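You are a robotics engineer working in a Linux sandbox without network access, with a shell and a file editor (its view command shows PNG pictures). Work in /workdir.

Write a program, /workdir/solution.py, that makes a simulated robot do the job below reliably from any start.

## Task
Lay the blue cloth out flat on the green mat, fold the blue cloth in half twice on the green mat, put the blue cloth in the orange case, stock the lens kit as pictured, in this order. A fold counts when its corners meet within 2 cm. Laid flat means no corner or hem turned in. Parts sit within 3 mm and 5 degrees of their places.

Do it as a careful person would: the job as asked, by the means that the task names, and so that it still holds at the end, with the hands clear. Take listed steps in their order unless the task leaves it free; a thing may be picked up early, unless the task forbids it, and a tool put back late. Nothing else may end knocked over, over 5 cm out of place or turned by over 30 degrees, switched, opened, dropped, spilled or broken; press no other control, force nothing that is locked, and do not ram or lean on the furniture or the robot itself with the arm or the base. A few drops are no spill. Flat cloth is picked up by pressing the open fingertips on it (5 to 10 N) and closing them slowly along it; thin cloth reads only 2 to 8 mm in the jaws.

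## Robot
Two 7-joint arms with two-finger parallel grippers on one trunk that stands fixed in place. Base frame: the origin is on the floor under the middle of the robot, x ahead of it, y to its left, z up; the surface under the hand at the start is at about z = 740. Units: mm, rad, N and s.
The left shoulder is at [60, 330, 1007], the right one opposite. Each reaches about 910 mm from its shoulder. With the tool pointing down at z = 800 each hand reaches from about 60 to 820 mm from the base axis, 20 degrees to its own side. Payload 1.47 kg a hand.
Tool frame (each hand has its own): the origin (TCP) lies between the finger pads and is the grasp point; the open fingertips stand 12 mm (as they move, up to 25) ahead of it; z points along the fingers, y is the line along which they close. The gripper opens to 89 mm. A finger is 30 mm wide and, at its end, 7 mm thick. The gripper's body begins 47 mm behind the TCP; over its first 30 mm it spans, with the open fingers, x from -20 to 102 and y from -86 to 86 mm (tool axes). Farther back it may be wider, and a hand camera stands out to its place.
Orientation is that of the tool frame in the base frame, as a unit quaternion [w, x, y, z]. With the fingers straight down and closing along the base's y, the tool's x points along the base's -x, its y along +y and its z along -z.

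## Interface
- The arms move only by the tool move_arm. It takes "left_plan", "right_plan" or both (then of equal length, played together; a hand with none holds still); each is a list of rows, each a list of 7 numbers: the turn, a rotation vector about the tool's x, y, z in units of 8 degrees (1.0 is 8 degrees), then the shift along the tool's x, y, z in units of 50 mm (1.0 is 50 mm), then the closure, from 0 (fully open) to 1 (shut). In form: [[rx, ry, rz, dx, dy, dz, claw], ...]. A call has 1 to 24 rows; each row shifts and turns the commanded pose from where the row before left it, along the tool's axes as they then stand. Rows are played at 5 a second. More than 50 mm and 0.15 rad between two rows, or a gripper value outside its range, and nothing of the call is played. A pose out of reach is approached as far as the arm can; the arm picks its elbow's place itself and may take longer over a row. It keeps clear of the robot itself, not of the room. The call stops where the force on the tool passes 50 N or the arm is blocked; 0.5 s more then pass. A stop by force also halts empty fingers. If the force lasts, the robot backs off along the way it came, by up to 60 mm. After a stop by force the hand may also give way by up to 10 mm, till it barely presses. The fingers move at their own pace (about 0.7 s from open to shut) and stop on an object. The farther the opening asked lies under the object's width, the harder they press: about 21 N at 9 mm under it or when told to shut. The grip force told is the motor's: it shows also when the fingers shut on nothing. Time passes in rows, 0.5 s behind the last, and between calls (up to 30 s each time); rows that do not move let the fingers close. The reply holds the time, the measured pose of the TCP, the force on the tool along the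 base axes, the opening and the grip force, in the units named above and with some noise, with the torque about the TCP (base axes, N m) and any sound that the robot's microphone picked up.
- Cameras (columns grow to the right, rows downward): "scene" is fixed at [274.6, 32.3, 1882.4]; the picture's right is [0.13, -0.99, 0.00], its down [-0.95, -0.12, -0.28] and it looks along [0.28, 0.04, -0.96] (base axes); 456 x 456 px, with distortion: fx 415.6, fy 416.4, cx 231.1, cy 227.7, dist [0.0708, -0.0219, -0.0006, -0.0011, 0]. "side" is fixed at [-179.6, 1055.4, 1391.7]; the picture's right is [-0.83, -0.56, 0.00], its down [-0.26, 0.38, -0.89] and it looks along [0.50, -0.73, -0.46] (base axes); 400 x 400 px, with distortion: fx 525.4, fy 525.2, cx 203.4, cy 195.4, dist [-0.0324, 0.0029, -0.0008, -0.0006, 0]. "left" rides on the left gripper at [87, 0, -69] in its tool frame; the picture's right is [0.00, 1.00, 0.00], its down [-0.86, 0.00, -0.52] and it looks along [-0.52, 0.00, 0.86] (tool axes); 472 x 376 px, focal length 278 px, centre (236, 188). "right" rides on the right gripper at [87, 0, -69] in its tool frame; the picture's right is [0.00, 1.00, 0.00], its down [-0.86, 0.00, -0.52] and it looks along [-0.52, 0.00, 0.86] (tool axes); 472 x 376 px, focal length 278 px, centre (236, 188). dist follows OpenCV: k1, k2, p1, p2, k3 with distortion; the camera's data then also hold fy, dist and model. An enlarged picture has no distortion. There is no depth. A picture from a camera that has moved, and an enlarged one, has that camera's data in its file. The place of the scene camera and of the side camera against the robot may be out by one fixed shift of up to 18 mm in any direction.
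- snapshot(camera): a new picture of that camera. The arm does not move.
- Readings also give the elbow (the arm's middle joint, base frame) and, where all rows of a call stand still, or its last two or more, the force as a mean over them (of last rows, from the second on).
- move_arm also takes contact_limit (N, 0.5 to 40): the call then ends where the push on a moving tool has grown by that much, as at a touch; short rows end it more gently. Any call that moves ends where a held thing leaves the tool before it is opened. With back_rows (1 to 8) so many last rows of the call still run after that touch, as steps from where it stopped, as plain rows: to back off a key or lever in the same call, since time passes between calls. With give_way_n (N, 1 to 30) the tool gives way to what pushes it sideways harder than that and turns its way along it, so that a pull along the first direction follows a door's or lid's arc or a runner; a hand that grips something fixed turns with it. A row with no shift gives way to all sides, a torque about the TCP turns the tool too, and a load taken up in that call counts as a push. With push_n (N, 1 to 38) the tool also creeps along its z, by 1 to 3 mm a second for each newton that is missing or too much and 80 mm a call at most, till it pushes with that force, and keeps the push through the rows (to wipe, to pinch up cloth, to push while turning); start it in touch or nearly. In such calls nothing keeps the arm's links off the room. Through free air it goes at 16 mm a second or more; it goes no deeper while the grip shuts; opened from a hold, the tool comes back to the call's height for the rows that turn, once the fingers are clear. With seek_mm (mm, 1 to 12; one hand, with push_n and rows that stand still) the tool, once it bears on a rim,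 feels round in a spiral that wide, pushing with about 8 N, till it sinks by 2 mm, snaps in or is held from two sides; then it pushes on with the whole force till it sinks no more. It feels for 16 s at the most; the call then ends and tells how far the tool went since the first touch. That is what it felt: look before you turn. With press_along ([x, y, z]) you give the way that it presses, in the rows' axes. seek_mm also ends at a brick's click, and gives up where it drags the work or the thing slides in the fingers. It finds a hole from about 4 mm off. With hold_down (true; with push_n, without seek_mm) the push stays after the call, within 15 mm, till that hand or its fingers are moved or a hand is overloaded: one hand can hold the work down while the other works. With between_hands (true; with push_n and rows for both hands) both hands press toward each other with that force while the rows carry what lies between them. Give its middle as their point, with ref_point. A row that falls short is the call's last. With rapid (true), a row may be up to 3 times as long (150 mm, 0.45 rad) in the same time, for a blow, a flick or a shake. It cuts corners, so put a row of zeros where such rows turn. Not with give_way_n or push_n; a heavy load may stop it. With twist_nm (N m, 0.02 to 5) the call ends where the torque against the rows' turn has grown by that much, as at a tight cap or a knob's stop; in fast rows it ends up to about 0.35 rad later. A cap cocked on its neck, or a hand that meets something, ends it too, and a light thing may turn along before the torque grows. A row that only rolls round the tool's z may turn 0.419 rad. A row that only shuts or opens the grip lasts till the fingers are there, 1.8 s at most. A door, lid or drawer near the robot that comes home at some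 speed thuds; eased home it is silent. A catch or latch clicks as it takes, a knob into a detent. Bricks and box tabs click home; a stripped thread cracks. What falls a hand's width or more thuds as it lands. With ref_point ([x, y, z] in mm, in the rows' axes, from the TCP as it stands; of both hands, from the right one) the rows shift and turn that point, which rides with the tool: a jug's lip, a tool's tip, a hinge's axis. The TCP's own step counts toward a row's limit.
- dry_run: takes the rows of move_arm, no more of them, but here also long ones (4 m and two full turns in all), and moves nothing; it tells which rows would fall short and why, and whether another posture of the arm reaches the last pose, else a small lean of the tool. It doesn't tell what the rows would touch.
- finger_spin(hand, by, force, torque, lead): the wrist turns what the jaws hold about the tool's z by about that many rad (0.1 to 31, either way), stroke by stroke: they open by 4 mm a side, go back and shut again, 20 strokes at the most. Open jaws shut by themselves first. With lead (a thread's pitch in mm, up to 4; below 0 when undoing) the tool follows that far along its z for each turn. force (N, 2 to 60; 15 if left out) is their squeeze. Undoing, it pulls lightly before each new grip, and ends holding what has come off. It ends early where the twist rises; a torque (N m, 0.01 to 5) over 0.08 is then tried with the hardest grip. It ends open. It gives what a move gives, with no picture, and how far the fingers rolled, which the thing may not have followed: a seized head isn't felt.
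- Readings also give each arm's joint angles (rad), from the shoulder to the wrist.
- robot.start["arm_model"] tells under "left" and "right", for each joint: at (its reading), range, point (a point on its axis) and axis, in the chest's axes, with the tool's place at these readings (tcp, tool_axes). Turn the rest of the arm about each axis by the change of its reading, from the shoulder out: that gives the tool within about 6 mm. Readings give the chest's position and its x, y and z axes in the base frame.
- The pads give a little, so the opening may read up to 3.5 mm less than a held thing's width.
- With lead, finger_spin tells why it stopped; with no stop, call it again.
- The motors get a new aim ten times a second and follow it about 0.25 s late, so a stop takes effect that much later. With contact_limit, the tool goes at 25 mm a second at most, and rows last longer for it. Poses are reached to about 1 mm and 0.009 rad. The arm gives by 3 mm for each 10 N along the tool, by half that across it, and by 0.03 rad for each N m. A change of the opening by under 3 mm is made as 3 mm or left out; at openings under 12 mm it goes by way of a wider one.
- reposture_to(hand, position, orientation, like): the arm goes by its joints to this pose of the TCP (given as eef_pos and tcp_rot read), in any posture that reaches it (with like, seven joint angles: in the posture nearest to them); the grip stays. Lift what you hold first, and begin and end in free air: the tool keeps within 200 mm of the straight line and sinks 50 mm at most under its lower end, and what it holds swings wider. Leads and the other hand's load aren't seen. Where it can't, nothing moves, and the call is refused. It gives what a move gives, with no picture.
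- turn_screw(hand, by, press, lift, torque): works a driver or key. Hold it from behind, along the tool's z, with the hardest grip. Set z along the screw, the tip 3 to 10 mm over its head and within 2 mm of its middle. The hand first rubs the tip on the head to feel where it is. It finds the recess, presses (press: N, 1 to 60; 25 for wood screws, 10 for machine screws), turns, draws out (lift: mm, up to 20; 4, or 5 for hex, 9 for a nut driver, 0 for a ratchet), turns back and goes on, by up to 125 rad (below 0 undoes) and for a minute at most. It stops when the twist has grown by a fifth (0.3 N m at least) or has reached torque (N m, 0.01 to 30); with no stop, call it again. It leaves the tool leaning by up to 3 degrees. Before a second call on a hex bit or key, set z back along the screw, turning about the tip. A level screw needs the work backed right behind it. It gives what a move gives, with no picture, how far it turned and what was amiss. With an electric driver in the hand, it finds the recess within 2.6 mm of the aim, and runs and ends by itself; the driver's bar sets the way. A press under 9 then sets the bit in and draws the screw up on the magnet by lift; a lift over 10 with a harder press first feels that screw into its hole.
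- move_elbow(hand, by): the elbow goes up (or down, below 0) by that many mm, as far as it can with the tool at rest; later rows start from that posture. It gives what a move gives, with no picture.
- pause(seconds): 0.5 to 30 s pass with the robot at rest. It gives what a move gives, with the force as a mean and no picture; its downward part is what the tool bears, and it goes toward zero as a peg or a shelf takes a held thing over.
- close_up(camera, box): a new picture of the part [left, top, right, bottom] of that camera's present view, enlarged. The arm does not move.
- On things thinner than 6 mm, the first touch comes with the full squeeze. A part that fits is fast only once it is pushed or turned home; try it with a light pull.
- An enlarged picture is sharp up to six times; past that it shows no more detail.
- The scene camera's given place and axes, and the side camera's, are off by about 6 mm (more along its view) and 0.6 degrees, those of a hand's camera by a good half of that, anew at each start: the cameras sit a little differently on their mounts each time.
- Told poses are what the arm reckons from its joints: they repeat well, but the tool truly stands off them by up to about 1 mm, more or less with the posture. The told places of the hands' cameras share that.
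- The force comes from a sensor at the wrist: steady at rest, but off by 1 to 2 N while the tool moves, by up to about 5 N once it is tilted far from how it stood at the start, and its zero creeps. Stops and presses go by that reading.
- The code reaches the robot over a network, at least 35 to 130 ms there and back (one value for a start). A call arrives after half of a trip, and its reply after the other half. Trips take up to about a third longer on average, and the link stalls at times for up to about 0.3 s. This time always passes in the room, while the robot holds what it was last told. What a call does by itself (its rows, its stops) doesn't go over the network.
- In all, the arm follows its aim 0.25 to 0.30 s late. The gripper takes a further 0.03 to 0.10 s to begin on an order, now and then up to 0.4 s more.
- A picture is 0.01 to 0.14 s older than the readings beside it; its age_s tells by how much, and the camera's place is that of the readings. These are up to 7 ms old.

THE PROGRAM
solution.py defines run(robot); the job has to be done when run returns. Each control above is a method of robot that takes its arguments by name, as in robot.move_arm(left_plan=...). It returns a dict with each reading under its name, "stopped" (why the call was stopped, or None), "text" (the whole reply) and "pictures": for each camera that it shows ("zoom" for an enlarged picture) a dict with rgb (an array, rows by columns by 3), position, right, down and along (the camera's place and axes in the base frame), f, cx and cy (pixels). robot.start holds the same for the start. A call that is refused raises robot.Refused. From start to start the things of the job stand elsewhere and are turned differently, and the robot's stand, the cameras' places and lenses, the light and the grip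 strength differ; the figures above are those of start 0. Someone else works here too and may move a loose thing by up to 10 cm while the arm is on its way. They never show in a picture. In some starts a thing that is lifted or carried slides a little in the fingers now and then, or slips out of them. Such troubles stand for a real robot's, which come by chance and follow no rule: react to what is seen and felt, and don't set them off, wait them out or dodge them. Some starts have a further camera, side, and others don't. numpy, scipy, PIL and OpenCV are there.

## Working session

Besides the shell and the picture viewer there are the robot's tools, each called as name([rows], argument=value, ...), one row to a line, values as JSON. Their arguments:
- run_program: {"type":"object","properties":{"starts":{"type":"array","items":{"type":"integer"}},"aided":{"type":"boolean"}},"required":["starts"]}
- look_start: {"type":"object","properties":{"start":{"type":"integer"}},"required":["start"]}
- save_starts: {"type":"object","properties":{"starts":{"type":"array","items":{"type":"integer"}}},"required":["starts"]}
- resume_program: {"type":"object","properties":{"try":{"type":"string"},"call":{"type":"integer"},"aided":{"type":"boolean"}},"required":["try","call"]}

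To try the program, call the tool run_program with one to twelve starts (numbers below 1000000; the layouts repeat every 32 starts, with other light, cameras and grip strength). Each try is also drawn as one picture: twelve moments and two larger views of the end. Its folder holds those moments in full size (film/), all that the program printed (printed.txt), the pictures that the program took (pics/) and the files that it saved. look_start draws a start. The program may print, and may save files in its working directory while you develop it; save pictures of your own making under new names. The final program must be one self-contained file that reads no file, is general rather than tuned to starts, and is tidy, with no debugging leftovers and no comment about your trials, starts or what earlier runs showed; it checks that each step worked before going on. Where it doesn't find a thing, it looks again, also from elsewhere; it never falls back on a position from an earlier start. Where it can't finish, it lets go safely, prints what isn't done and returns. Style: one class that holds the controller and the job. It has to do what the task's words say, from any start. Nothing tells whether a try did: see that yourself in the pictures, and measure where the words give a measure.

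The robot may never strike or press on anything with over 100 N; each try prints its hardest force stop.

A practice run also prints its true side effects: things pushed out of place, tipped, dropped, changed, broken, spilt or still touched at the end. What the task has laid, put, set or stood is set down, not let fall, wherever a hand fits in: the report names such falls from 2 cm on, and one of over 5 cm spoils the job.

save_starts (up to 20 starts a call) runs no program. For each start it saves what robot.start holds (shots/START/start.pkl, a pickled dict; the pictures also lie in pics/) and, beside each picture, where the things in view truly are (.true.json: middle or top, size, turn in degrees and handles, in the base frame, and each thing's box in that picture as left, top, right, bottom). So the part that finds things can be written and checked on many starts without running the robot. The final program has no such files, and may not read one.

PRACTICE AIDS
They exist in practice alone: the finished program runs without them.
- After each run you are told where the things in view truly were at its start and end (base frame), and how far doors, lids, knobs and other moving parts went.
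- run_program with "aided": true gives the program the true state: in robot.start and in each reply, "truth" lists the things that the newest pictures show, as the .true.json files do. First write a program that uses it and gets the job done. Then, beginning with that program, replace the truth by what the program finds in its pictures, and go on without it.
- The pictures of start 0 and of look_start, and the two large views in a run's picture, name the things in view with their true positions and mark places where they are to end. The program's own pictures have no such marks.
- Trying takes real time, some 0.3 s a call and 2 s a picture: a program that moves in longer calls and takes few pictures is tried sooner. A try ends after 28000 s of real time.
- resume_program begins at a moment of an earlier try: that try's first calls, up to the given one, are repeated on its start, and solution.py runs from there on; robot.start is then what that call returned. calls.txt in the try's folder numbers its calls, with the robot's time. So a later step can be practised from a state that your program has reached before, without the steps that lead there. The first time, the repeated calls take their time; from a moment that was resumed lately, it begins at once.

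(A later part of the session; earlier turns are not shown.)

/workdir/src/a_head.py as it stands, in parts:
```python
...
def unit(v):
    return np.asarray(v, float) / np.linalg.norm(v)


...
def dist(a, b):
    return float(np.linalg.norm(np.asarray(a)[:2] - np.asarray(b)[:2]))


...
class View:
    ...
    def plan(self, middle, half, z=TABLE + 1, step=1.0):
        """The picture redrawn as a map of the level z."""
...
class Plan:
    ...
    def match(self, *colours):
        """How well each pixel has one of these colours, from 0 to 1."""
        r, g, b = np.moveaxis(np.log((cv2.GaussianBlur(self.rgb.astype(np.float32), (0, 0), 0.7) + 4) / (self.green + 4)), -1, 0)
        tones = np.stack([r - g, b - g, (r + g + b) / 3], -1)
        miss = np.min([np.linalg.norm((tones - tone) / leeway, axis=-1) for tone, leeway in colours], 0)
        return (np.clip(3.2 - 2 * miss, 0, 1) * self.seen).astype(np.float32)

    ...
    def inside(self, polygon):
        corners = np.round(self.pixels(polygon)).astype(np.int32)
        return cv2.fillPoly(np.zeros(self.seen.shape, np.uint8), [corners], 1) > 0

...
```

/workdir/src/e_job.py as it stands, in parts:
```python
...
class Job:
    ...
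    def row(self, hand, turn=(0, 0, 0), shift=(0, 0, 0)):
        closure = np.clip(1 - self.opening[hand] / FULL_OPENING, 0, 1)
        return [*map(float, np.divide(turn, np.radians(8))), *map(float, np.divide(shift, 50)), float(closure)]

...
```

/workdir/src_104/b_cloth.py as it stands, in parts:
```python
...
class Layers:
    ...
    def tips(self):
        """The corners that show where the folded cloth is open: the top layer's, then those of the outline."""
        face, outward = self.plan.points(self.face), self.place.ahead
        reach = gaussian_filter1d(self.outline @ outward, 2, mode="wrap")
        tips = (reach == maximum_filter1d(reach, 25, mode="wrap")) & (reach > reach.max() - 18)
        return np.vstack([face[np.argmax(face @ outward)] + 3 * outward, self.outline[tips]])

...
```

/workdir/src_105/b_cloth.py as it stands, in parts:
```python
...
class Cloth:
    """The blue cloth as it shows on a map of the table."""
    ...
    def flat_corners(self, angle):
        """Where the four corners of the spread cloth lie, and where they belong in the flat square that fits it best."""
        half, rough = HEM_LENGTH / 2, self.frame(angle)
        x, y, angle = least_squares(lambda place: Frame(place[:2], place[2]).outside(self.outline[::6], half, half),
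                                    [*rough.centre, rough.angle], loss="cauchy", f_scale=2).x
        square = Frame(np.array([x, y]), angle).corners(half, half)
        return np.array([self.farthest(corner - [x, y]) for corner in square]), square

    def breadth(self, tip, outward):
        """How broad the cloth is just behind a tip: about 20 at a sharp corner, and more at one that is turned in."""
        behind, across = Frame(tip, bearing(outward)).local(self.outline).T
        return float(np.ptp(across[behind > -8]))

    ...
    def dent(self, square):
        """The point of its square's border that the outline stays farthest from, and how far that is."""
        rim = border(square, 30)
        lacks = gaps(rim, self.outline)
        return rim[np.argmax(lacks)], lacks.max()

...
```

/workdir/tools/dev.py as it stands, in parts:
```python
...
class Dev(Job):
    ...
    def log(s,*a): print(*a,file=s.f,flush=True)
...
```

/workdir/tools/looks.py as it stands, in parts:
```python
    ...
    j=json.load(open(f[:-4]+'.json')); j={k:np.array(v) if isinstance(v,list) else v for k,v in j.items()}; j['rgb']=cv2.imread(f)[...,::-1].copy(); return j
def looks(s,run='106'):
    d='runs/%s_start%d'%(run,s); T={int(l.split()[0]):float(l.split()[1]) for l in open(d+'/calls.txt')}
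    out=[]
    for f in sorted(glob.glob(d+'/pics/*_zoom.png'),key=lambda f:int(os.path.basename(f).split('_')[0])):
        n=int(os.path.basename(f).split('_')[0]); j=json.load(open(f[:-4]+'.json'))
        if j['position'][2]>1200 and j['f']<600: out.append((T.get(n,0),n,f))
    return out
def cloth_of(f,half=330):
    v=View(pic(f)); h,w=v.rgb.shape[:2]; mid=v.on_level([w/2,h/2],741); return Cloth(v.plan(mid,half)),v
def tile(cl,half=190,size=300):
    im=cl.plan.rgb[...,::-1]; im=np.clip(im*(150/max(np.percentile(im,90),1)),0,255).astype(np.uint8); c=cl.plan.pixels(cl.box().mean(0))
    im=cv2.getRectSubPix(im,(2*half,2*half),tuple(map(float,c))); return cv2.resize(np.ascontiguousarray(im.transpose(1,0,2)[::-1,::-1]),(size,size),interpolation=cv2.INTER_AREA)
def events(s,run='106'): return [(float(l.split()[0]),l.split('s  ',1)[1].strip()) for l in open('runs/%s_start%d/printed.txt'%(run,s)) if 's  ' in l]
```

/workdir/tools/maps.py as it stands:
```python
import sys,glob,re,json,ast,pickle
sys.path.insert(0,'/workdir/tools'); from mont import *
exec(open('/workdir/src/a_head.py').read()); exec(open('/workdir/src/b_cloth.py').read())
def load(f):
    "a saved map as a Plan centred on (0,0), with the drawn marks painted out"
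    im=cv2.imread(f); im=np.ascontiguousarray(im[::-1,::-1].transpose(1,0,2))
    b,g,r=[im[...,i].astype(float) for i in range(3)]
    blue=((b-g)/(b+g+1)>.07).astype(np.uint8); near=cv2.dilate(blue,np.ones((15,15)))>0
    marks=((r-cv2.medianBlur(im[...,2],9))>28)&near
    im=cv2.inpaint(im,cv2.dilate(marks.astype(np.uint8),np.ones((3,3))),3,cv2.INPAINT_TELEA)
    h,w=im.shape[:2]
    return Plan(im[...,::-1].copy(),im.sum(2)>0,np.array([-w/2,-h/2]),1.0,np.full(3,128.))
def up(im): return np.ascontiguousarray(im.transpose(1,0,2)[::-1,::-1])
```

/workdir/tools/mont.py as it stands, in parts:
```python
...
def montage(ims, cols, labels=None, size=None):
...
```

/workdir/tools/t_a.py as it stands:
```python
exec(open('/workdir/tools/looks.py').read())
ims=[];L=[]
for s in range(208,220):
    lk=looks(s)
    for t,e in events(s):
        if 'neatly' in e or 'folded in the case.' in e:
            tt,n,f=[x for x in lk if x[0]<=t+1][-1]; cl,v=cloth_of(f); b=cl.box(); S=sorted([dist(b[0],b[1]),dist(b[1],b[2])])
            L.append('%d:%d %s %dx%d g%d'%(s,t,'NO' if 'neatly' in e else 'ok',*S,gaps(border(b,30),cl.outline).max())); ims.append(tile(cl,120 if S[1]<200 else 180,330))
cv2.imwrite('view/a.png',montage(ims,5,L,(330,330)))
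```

View /workdir/view/a.png

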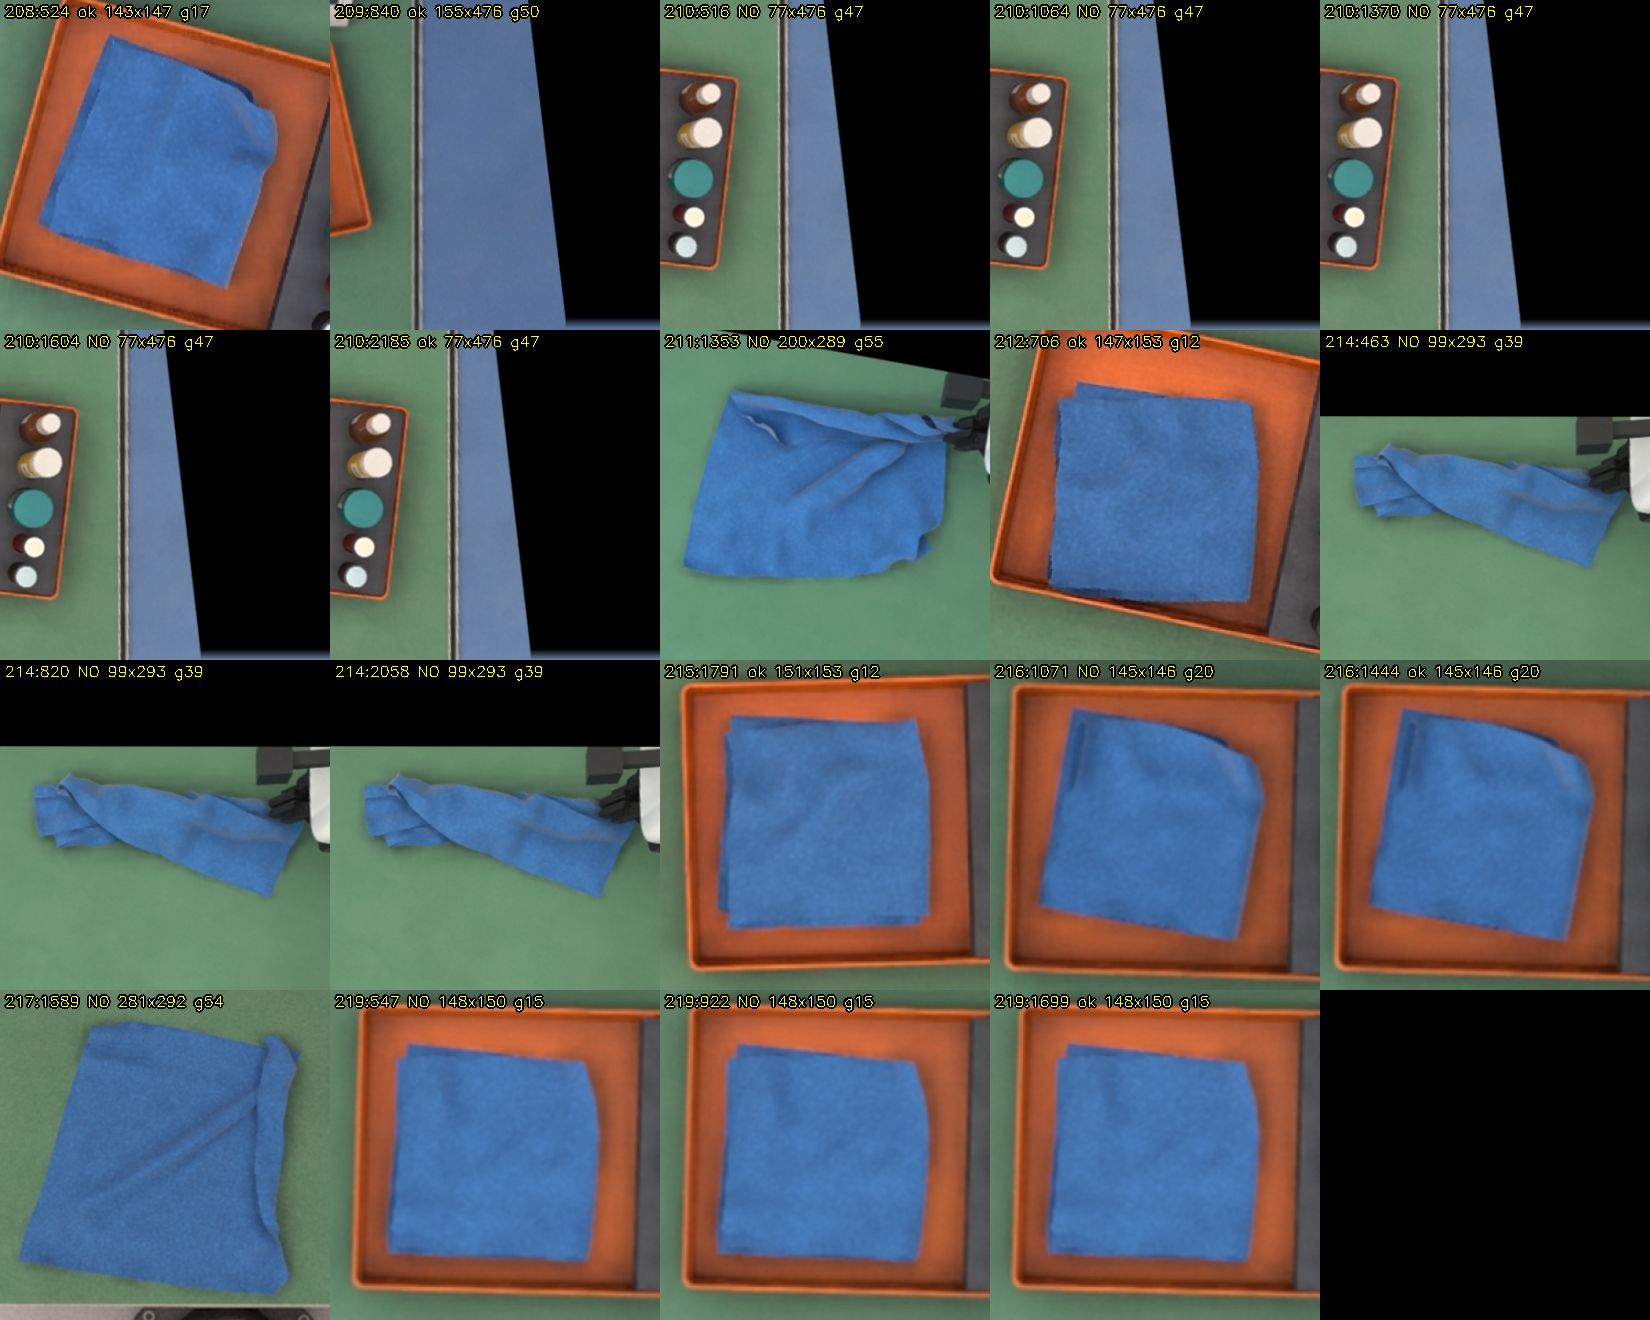

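```bash
cd /workdir; ls runs/106_start219/pics/*.png | xargs -n1 basename | sort -n | tr '\n' ' '; echo; grep -n "close_up\|snapshot" runs/106_start219/calls.txt | cut -d: -f2 | tr '\n' ';' | cut -c1-2500; wc -l runs/106_start219/calls.txt
```

```text
000_left.png 000_right.png 000_scene.png 000_side.png 006_left.png 011_right.png 016_left.png 021_right.png 025_right.png 029_right.png 033_right.png 035_zoom.png 058_zoom.png 073_right.png 089_zoom.png 096_zoom.png 110_right.png 124_zoom.png 139_zoom.png 146_zoom.png 162_zoom.png 172_zoom.png 182_zoom.png 186_left.png 188_right.png 204_zoom.png 207_left.png 227_zoom.png 230_left.png 251_zoom.png 256_zoom.png 259_right.png 262_right.png 269_right.png 278_zoom.png 296_zoom.png 308_right.png 322_zoom.png 335_zoom.png 341_zoom.png 357_zoom.png 367_zoom.png 376_zoom.png 379_left.png 381_right.png 397_zoom.png 400_left.png 420_zoom.png 425_zoom.png 428_right.png 431_right.png 438_right.png 446_zoom.png 464_zoom.png 476_right.png 482_zoom.png 494_right.png 506_zoom.png 512_zoom.png 524_right.png 536_zoom.png 549_zoom.png 555_zoom.png 571_zoom.png 580_zoom.png 591_zoom.png 601_zoom.png 610_zoom.png 621_zoom.png 637_zoom.png 646_zoom.png 662_zoom.png 671_zoom.png 683_zoom.png 692_zoom.png 701_zoom.png 704_left.png 706_right.png 722_zoom.png 725_left.png 744_zoom.png 748_zoom.png 751_right.png 755_right.png 762_right.png 769_zoom.png 772_zoom.png 775_right.png 777_zoom.png 784_zoom.png 790_zoom.png 793_right.png 795_zoom.png 802_zoom.png 808_zoom.png 811_right.png 813_zoom.png 823_right.png 826_right.png 828_zoom.png 835_zoom.png 841_zoom.png 844_right.png 846_zoom.png 853_zoom.png 859_zoom.png 862_right.png 864_zoom.png 871_zoom.png 877_zoom.png 880_zoom.png 883_zoom.png 
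5 10.8 s snapshot;9 17.0 s snapshot;13 22.9 s snapshot;17 28.7 s snapshot;20 32.5 s snapshot;23 39.5 s snapshot;26 49.8 s snapshot;28 51.1 s close_up;45 89.3 s close_up;56 121.9 s snapshot;68 159.5 s close_up;74 169.7 s close_up;85 198.3 s snapshot;97 229.4 s close_up;109 270.2 s close_up;115 278.5 s close_up;129 319.8 s close_up;138 341.1 s close_up;147 362.2 s close_up;150 367.0 s snapshot;152 368.1 s snapshot;167 403.4 s close_up;170 407.5 s snapshot;188 447.4 s close_up;191 451.2 s snapshot;210 500.0 s close_up;214 508.5 s close_up;217 513.9 s snapshot;220 519.7 s snapshot;227 532.5 s snapshot;235 547.4 s close_up;252 584.4 s close_up;263 610.5 s snapshot;276 641.5 s close_up;288 681.7 s close_up;294 690.5 s close_up;309 738.0 s close_up;318 761.1 s close_up;327 782.6 s close_up;330 787.4 s snapshot;332 788.5 s snapshot;347 822.9 s close_up;350 826.8 s snapshot;369 875.0 s close_up;373 883.8 s close_up;376 889.2 s snapshot;379 894.7 s snapshot;386 907.5 s snapshot;394 921.6 s close_up;411 960.6 s close_up;422 991.8 s snapshot;428 1001.4 s close_up;439 1033.5 s snapshot;451 1065.7 s close_up;457 1074.0 s close_up;468 1107.0 s snapshot;480 1139.9 s close_up;492 1178.6 s close_up;498 1187.3 s close_up;513 1226.6 s close_up;522 1247.8 s close_up;533 1276.2 s close_up;542 1298.6 s close_up;551 1320.2 s close_up;562 1348.2 s close_up;577 1394.6 s close_up;586 1415.9 s close_up;601 1454.8 s close_up;610 1477.6 s close_up;621 1507.5 s close_up;630 1531.0 s close_up;639 1554.2 s close_up;642 1559.0 s snapshot;644 1560.2 s snapshot;659 1599.4 s close_up;662 1603.3 s snapshot;681 1652.5 s close_up;685 1660.3 s close_up;688 1665.0 s snapshot;691 1669.9 s snapshot;698 1682.2 s snapshot;705 1695.4 s close_up;708 1699.3 s close_up;711 1704.0 s snapshot;713 1705.2 s close_up;720 1716.0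 s close_up;726 1724.7 s close_up;729 1728.2 s snapshot;731 1729.4 s close_up;738 1739.2 s close_up;744 1748.3 s close_up;747 1752.4 s snapshot;749 1753.6 s close_up;758 1764.2 s snapshot;761 1766.9 s snapshot;763 1768.2 s close_up;770 1778.9 s close_up;776 1787.7 s close_up;779 1790.7 s snapshot;781 1792.0 s close_up;788 1801.1 s close_up;794 1810.0 s close_up;797 1813.3 s snapshot;799 1814.7 s close_up;806 1823.7 s close_up;812 1832.6 s close_up;815 1836.0 s close_up;818 1839.5 s close_up;
819 runs/106_start219/calls.txt
```

```bash
cd /workdir; python3 - <<'E'
s=open('tools/looks.py').read()
a=s.index("def looks"); b=s.index("def cloth_of")
s=s[:a]+'''def allpics(s,run='106'):
    d='runs/%s_start%d'%(run,s); C=[(float(l.split()[1]),int(l.split()[0])) for l in open(d+'/calls.txt') if 'snapshot' in l or 'close_up' in l]
    F=[f for f in sorted(glob.glob(d+'/pics/*.png'),key=lambda f:int(os.path.basename(f).split('_')[0])) if not os.path.basename(f).startswith('000')]
    assert len(C)==len(F),(len(C),len(F))
    return [(t,n,f) for (t,n),f in zip(C,F)]
def looks(s,run='106'):
    return [x for x in allpics(s,run) if 'zoom' in x[2] and (lambda j:j['position'][2]>1200 and j['f']<600)(json.load(open(x[2][:-4]+'.json')))]
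'''+s[b:]
s=s.replace("return Cloth(v.plan(mid,half)),v","p=v.plan(mid,half); p.seen&=p.inside(np.array([[0,-420],[1000,-420],[1000,900],[0,900.]])); return Cloth(p),v")
open('tools/looks.py','w').write(s)
E
python3 tools/t_a.py
```

```text
(no output)
```

View /workdir/view/a.png

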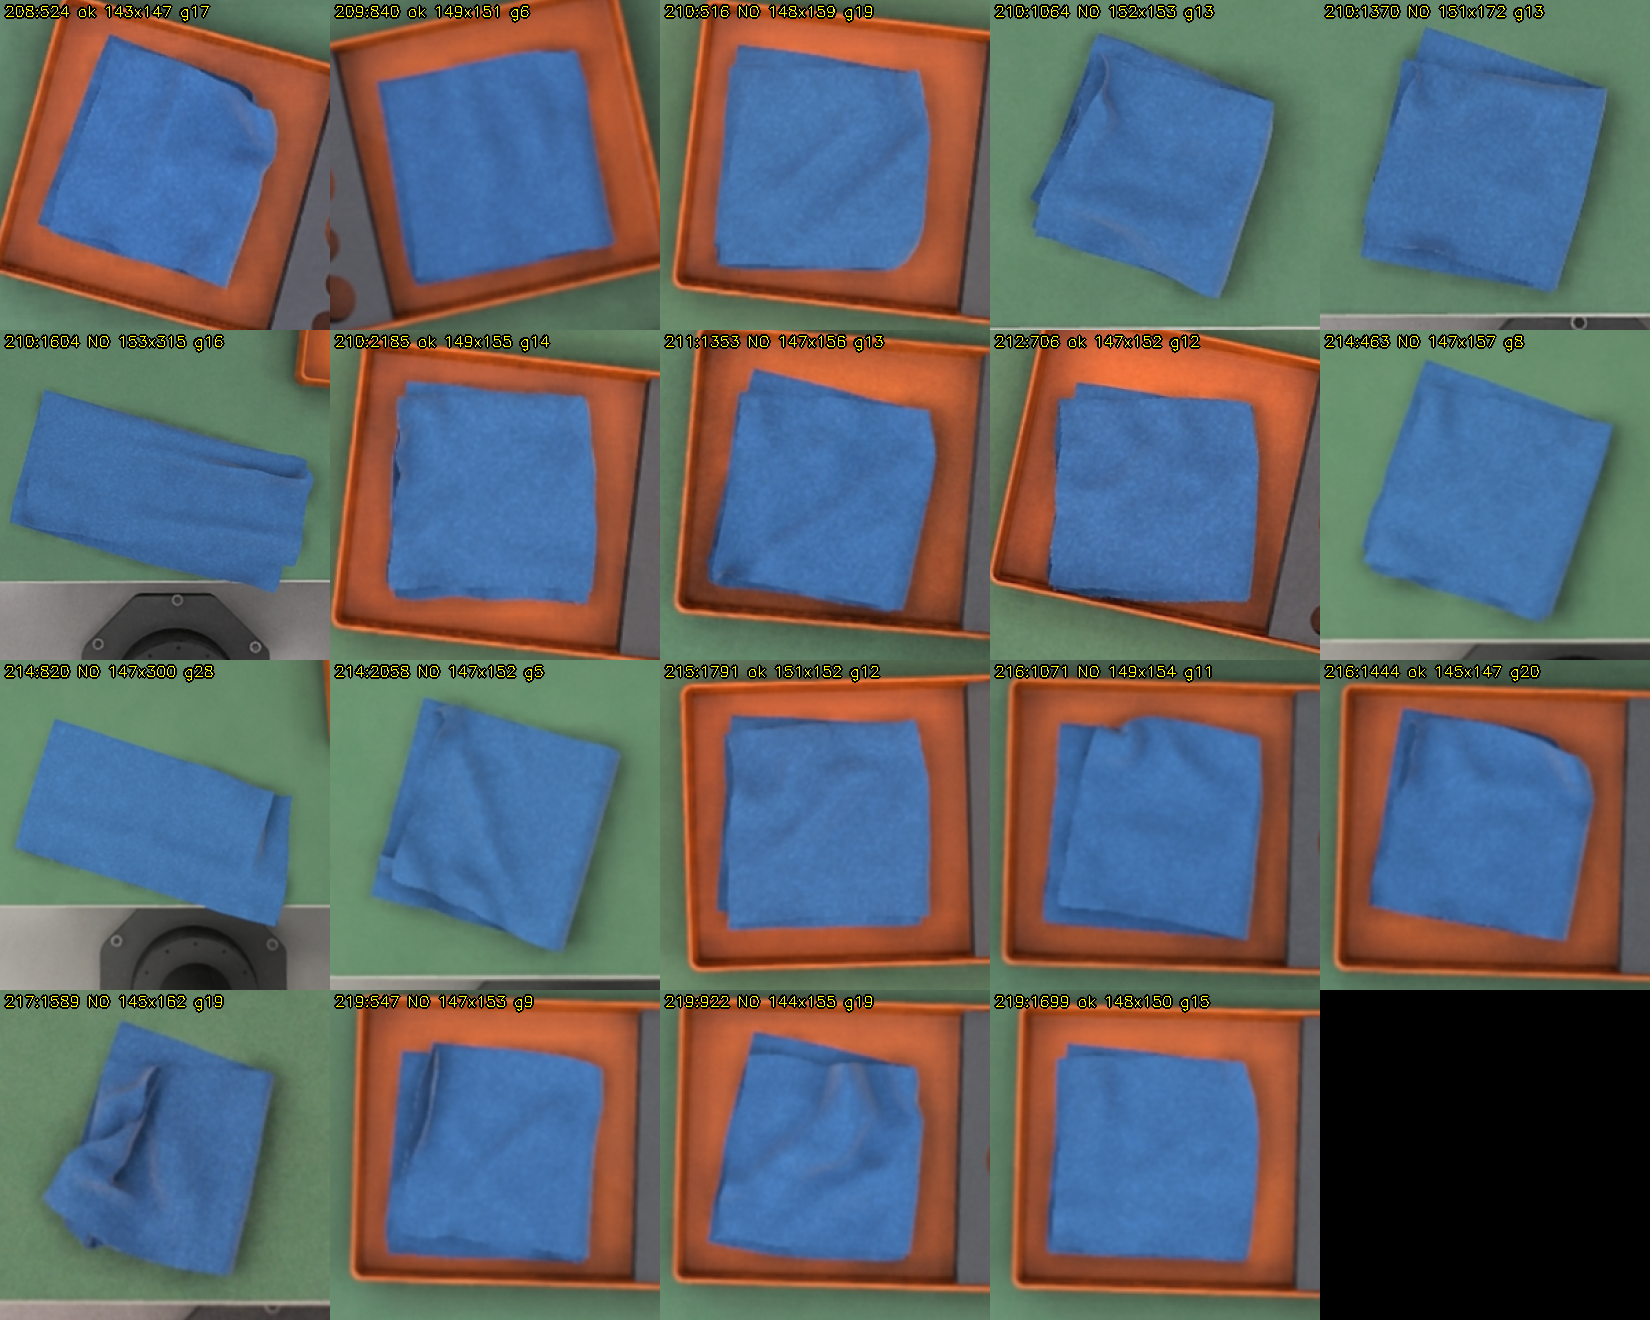

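```bash
cd /workdir; cat > tools/t_b.py <<'E'
exec(open('/workdir/tools/looks.py').read())
ims=[];L=[]
for a in sys.argv[1:]:
    s,t0,t1=map(int,a.split(':')); ev=events(s)
    for t,n,f in looks(s):
        if t0<=t<=t1:
            try: cl,v=cloth_of(f)
            except Trouble: continue
            nx=[e for e in ev if e[0]>t+.6 or (e[0]>t-.6 and 'flat' in e[1])][0]; tips,sq=cl.flat_corners(0); i=np.argmax(np.linalg.norm(tips-sq,axis=1))
            L.append('%d:%d c%.0f d%.0f b%.0f %s%d'%(s,t,dist(tips[i],sq[i]),cl.dent(sq)[1],cl.breadth(tips[i],unit(sq[i]-sq.mean(0))),nx[1].split()[-1][:4],nx[0]-t)); ims.append(tile(cl,195,280))
cv2.imwrite('view/a.png',montage(ims[:42],7,L,(280,280))); print(len(ims))
E
python3 tools/t_b.py 213:1400:1980 215:770:1075 217:720:900
```

```text
49
```

View /workdir/view/a.png

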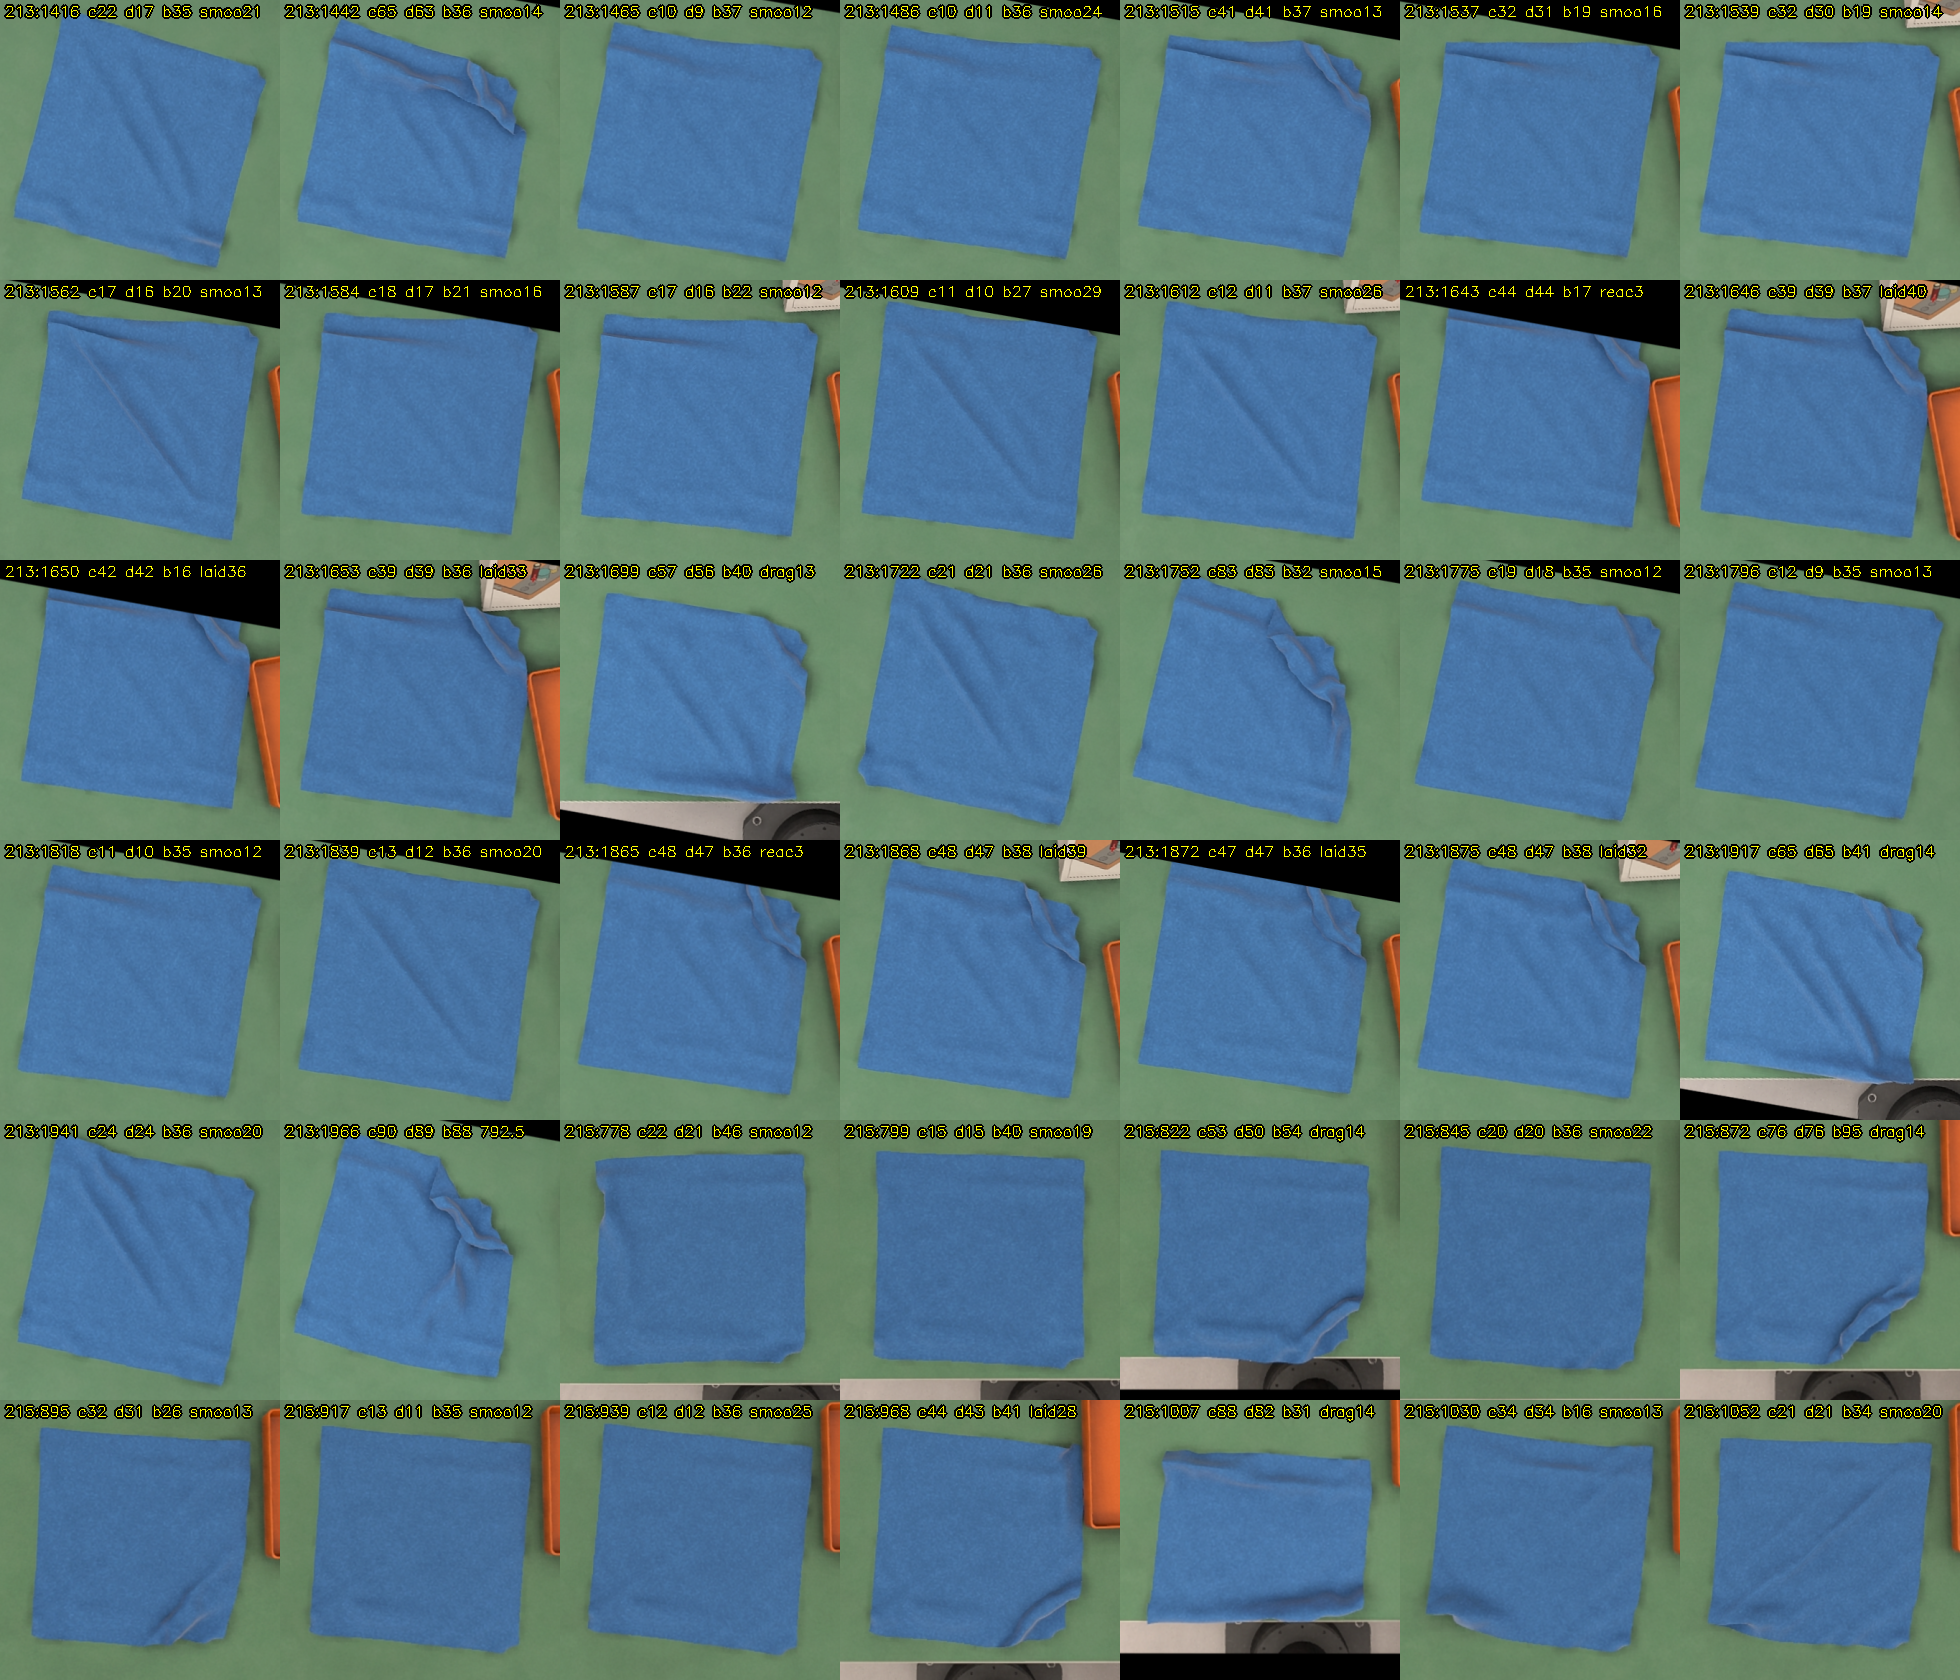

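```bash
cd /workdir; cat > tools/t_c.py <<'E'
exec(open('/workdir/tools/looks.py').read())
ims=[];L=[]
for s in range(208,220):
    ev=events(s); row=[]
    for t,n,f in looks(s):
        try: cl,v=cloth_of(f)
        except Trouble: continue
        if cl.area<.9*9e4 or cl.cut_off or cl.area>1.02*9e4: continue
        tips,sq=cl.flat_corners(0); B=[cl.breadth(tips[i],unit(sq[i]-sq.mean(0))) for i in range(4)]; D=np.linalg.norm(tips-sq,axis=1)
        nx=[e for e in ev if e[0]>t+.6 or (e[0]>t-.6 and 'flat' in e[1])][0]
        row.append('%d:%s>%s%d'%(t,','.join('%s%d/%d'%(['RN','RF','LF','LN'][i],D[i],B[i]) for i in range(4) if B[i]>30 or D[i]>8),nx[1].split()[-1][:2],nx[0]-t))
        i=np.argmax(B)
        if B[i]>32 and D[i]<16 and sum(l.startswith(str(s)) for l in L)<5:
            p=v.plan(sq[i]-18*unit(sq[i]-sq.mean(0)),36,741,.25); im=p.rgb[...,::-1].astype(float); im=np.clip((im-40)*(210/max(np.percentile(im,95)-40,1)),0,255).astype(np.uint8)
            ims.append(np.ascontiguousarray(im.transpose(1,0,2)[::-1,::-1])); L.append('%d:%d'%(s,t))
    print(s,' '.join(row))
cv2.imwrite('view/a.png',montage(ims[:32],8,L,(220,220))); print(len(ims))
E
python3 tools/t_c.py
```

```text
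208 379:>fl0
209 485:RN14/37,LF14/36,LN16/20>sm13 507:RN16/38,LF16/36>dr15 531:RN15/38,LF14/34>sm26 582:RN10/35,RF8/19,LN11/22>sm13 603:RN10/35>sm20 629:RN40/24>sm13 650:>fl0
210 355:RF8/16,LF8/20>sm12 376:>fl0 961:>fl0 1246:>sm13 1268:>sm10 1284:RN8/18>on38 1543:>sm12 1563:>fl0 1950:RN9/34>sm24 1979:RN41/24>sm12 2000:>fl0
211 399:RN23/35,RF9/17,LF17/23>sm27 498:RN22/45>sm21 1098:RN28/49>la36 1167:RN20/47,LF9/19>dr13 1190:RN12/27>sm12 1211:>fl0
212 284:RN21/22,LF10/23>sm13 307:RF14/16>sm12 329:RN20/20,LF8/22>sm13 351:RF10/19>sm24 402:RF13/18>sm12 423:RN20/21,RF8/18>sm12 444:RN14/19>sm24 539:RN8/24>sm13 561:>fl0
213 282:>sm13 304:>sm12 324:>fl0 642:LN17/23>sm14 665:LN12/17>sm23 692:RN12/18,LF8/22,LN40/39>sm13 714:LN13/34>sm11 734:LN12/31>sm23 761:RN12/17,LN41/49>dr12 783:LN26/37>dr12 806:LN24/18>sm12 828:LN13/35>dr13 850:LN14/35>sm26 881:RN8/15,LN57/76>ta10 924:RN8/16,LN57/76>ta9 1416:RF21/35>sm21 1465:RF10/37>sm12 1486:RF10/35,LF9/17>sm24 1539:RF10/35,LF31/19>sm14 1562:RF11/35,LF14/21,LN17/20>sm13 1587:RF10/36,LF17/21>sm12 1612:RF11/36>sm26 1646:RF38/36,LF12/21>la40 1653:RF38/36,LF11/21>la33 1722:RF21/35,LN14/36>sm26 1775:RF18/35>sm12 1796:RF12/35>sm13 1818:RF10/35,LF9/20>sm12 1839:RF13/36>sm20 1868:RF48/37>la39 1875:RF47/38>la32 1941:RF23/35>sm20
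214 344:RN15/21>sm13 366:>fl0 726:>sm9 741:>fl0 1210:RF27/56>sm21 1255:RN11/21,RF17/43,LF13/16>sm12 1275:RN14/23,RF15/42,LF8/16>sm12 1296:RF17/43>sm21 1418:RF22/37>sm24 1553:RN17/19,RF28/58>sm27 1664:RF22/43>sm21 1710:RF12/38,LF9/20>sm11 1728:RF11/39,LF9/19>sm26 1829:RN17/18,RF15/38>sm20 1876:RF15/39>sm12 1895:RF15/39,LF8/17>sm29 1953:RF9/36>fl0
215 778:RN21/45,LF11/20>sm12 799:RN15/39,RF9/22,LN11/22>sm19 845:RN20/35,LN8/23>sm22 895:RN31/26>sm13 917:RN12/35,LN10/22>sm12 939:RN12/35,LN11/21>sm25 1251:RN10/20,LF17/35,LN9/27>sm20 1299:LF12/36,LN11/26>sm14 1322:LF12/37,LN12/25>sm12 1342:LF13/37>sm26 1404:LF13/35>la34 1470:LF25/33>sm26 1570:LF16/35,LN9/22>sm25 1622:LN12/23>sm12 1643:LF8/28>fl0
216 288:>sm12 309:>fl0 873:RN15/31,RF21/28>sm11 892:RN15/27,LF8/19>sm11 911:RF10/23>sm10 929:>fl0 1284:>sm12 1305:>fl0
217 660:RN18/37,LF35/65>la34 731:RN11/34,LF19/41>dr13 754:RN8/31,LF20/42>sm24 810:RF8/20,LF12/39,LN14/16>la34 876:LF24/38>sm25 930:RF8/17,LF14/36>sm13 952:LF14/37,LN11/17>sm22 1004:LF12/34,LN10/15>la27 1067:LF14/36>sm20 1114:LF11/36>sm13 1137:LF11/35,LN8/16>sm22 1473:RN12/25,LF16/23>sm14 1496:>fl0
218 1262:RF17/36>sm22 1397:RF25/57>sm19 1504:RN18/23,RF23/39,LN9/23>sm22 1773:RN23/37,RF10/18>sm20 1881:RN30/37,LF10/22>la34 1948:RN21/34,LF12/24>sm20 1996:RN28/29>sm11
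219 341:LF12/19>sm12 362:>fl0 761:LF13/23>sm12 782:>on40 1247:LF14/39>sm24 1276:LF48/38>sm13 1298:LF10/37,LN8/22>sm13 1320:LF11/38>sm23 1348:LF35/36>la36 1415:LF42/38>la26 1477:LF16/35>sm26 1531:LF9/37>sm14 1554:LF6/34>fl0
30
```

View /workdir/view/a.png

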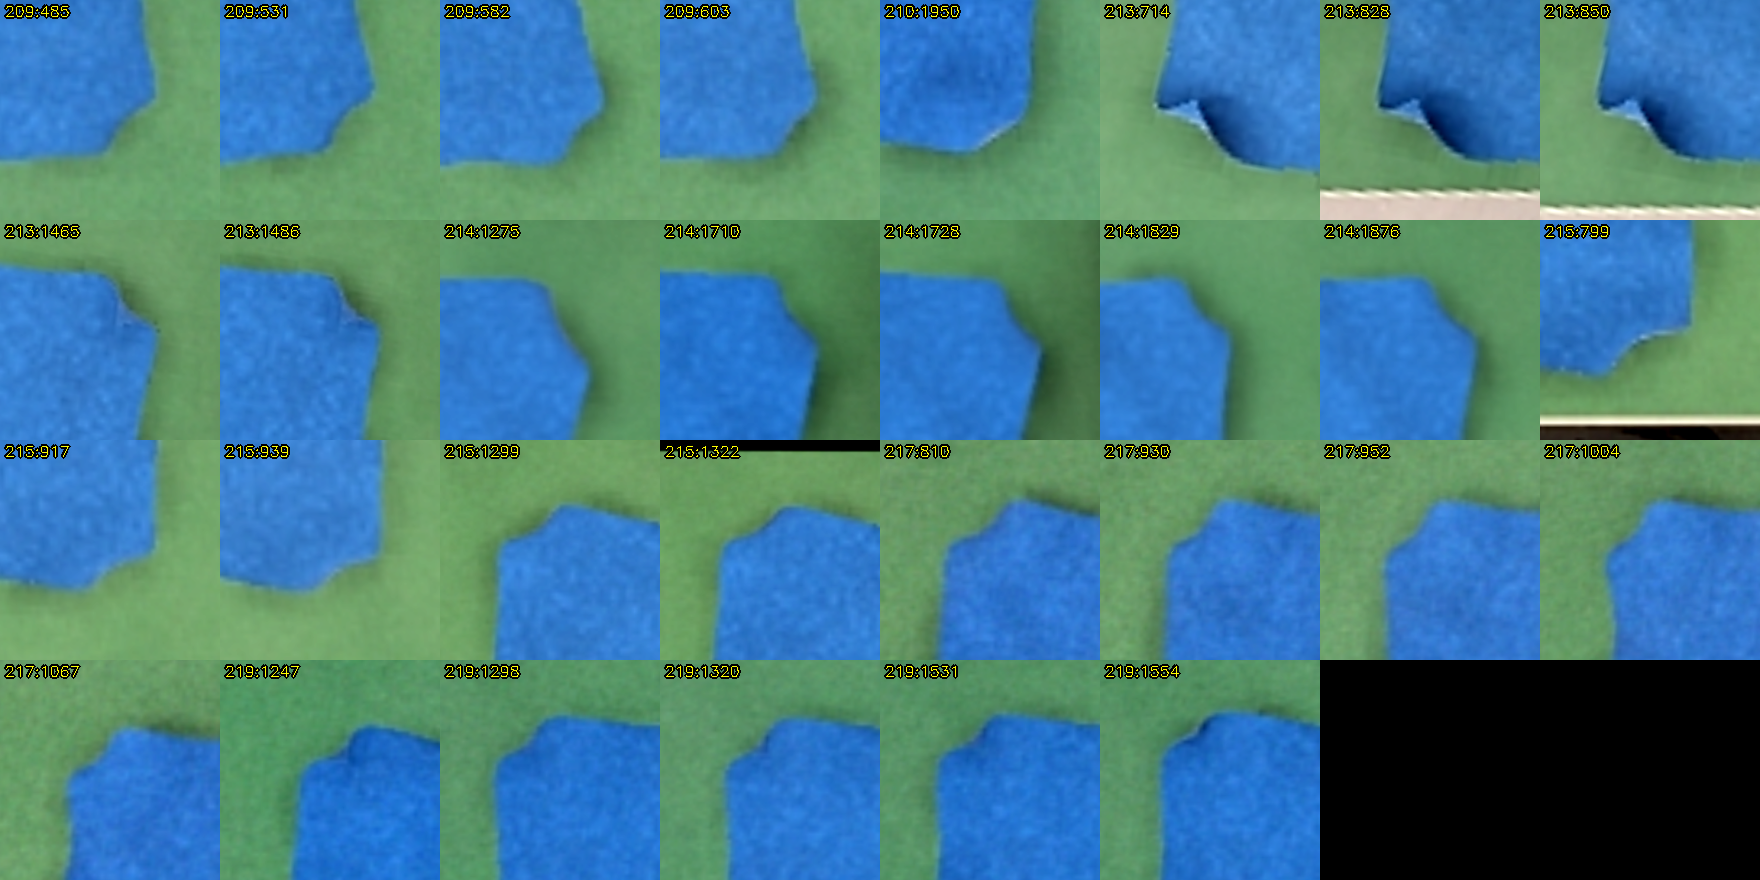

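```bash
cd /workdir; cat > tools/t_d.py <<'E'
exec(open('/workdir/tools/maps.py').read())
for d in sorted(glob.glob('runs/09[4-9]_start*')+glob.glob('runs/10[0-5]_start*')):
    try: lines=open(d+'/log.txt').read().split('\n')
    except: continue
    t=0; row=[]
    for l in lines:
        m=re.match(r'(\d+) t(\d+)',l)
        if m: t=int(m[2])
        m=re.match(r'(\d+) close_up (\[\[.*\]\]) ([\d.]+)',l)
        if m and float(m[3])>.95:
            A=np.array(ast.literal_eval(m[2]),float); c=A.mean(0); A=A[np.argsort(np.arctan2(A[:,1]-c[1],A[:,0]-c[0]))]; S=[np.linalg.norm(A[i]-A[i-1]) for i in range(4)]
            for i in range(4):
                if 266<S[i]<283 and 266<S[(i+1)%4]<283 and min(S[(i+2)%4],S[(i+3)%4])>285: row.append('%s/t%d/z%d'%(m[1],t,A[i,2]-740))
    if row: print(d[5:],' '.join(row[:14]))
E
python3 tools/t_d.py; grep -n "close_up" runs/106_start209/calls.txt | awk '$2>470 && $2<620' | tr '\n' ';'; cat tools/exp_lift.py; cat tools/mk.sh
```

```text
099_start47 385/t921/z1 392/t938/z1 399/t954/z1 406/t972/z1 413/t989/z1
102_start71 134/t307/z18
103_start68 381/t923/z3
103_start91 148/t376/z20
103_start93 254/t643/z8 263/t667/z9 272/t691/z8 281/t714/z8 290/t737/z9 299/t761/z8
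103_start96 192/t539/z1 201/t561/z1 210/t584/z1 250/t684/z1 259/t706/z1
104_start100 313/t718/z1 316/t721/z1 345/t783/z1 348/t787/z1 469/t1090/z9 494/t1151/z9 498/t1158/z9 506/t1179/z8 527/t1230/z10 534/t1246/z10 538/t1254/z10 546/t1274/z9 550/t1282/z9 558/t1302/z9
104_start104 406/t1005/z8 409/t1009/z8
104_start105 189/t456/z11
104_start106 270/t656/z13 274/t663/z13 282/t684/z13 286/t691/z13 294/t711/z12 298/t718/z12 319/t770/z13 328/t794/z13 332/t801/z13 340/t821/z12 344/t828/z12 353/t853/z17 357/t860/z17 365/t881/z17
104_start110 376/t915/z3 392/t956/z21 396/t963/z21
104_start111 208/t457/z0 211/t462/z0 238/t516/z0 241/t520/z0 299/t657/z0 302/t661/z0 571/t1270/z1 574/t1274/z1 581/t1291/z1 588/t1306/z1 591/t1310/z1 598/t1326/z1 601/t1331/z1 608/t1347/z1
227:227 485.1 s close_up;236:236 507.0 s close_up;245:245 531.6 s close_up;256:256 561.6 s close_up;265:265 582.2 s close_up;274:274 603.8 s close_up;def tuck(j,cloth,index):
    tips,square=cloth.flat_corners(j.work.angle); inward=unit(square.mean(0)-square[index]); p=tips[index]+52*inward
    hand,other=sorted(HANDS,key=lambda h:dist(SHOULDER[h],p)); j.park(other); yaw=nearest(bearing(inward)+90,azimuth(hand,p),180); t=j.lean_for(hand,yaw,p,p-30*inward)[0]
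    j.pinch(40,25,**{hand:tip_pose(p,0,yaw,t)})
    j.move(step=10,**{hand:[tip_pose(p+r*inward,h,yaw,t) for r,h in ((15,45),(10,28),(-15,14),(-30,8))]})
    j.feel(hand,lifted(j.pose(hand),-24),2.5); rows=[]
    for o in np.linspace(0,40,9): j.opening[hand]=o; rows.append(j.row(hand))
    j.play({hand:rows+[j.row(hand)]*2},push_n=5); j.move(**{hand:j.raised(hand,130)}); j.story.append('TUCK')
def run(robot):
    j=resumed(robot); j.wall=420; j.t0=_time.time()
    def f():
        j.calibrate("left"); j.calibrate("right"); j.cloth_place=j.work.centre; j.free_side=FAR
        for index in (1,3,2):
            j.last_dent=np.zeros(2),0.0,False
            for k in range(6):
                cloth=j.look_at_cloth()
                if cloth.is_flat(k/2): j.story.append('FLAT'); break
                j.smooth(cloth)
            tuck(j,cloth,index)
    guarded(j,f)
#!/bin/bash
cd /workdir; cat src/[a-y]_*.py tools/dev.py tools/lib.py ${1:-exp.py} > solution.py; python3 -c "import ast;ast.parse(open('solution.py').read())"
```

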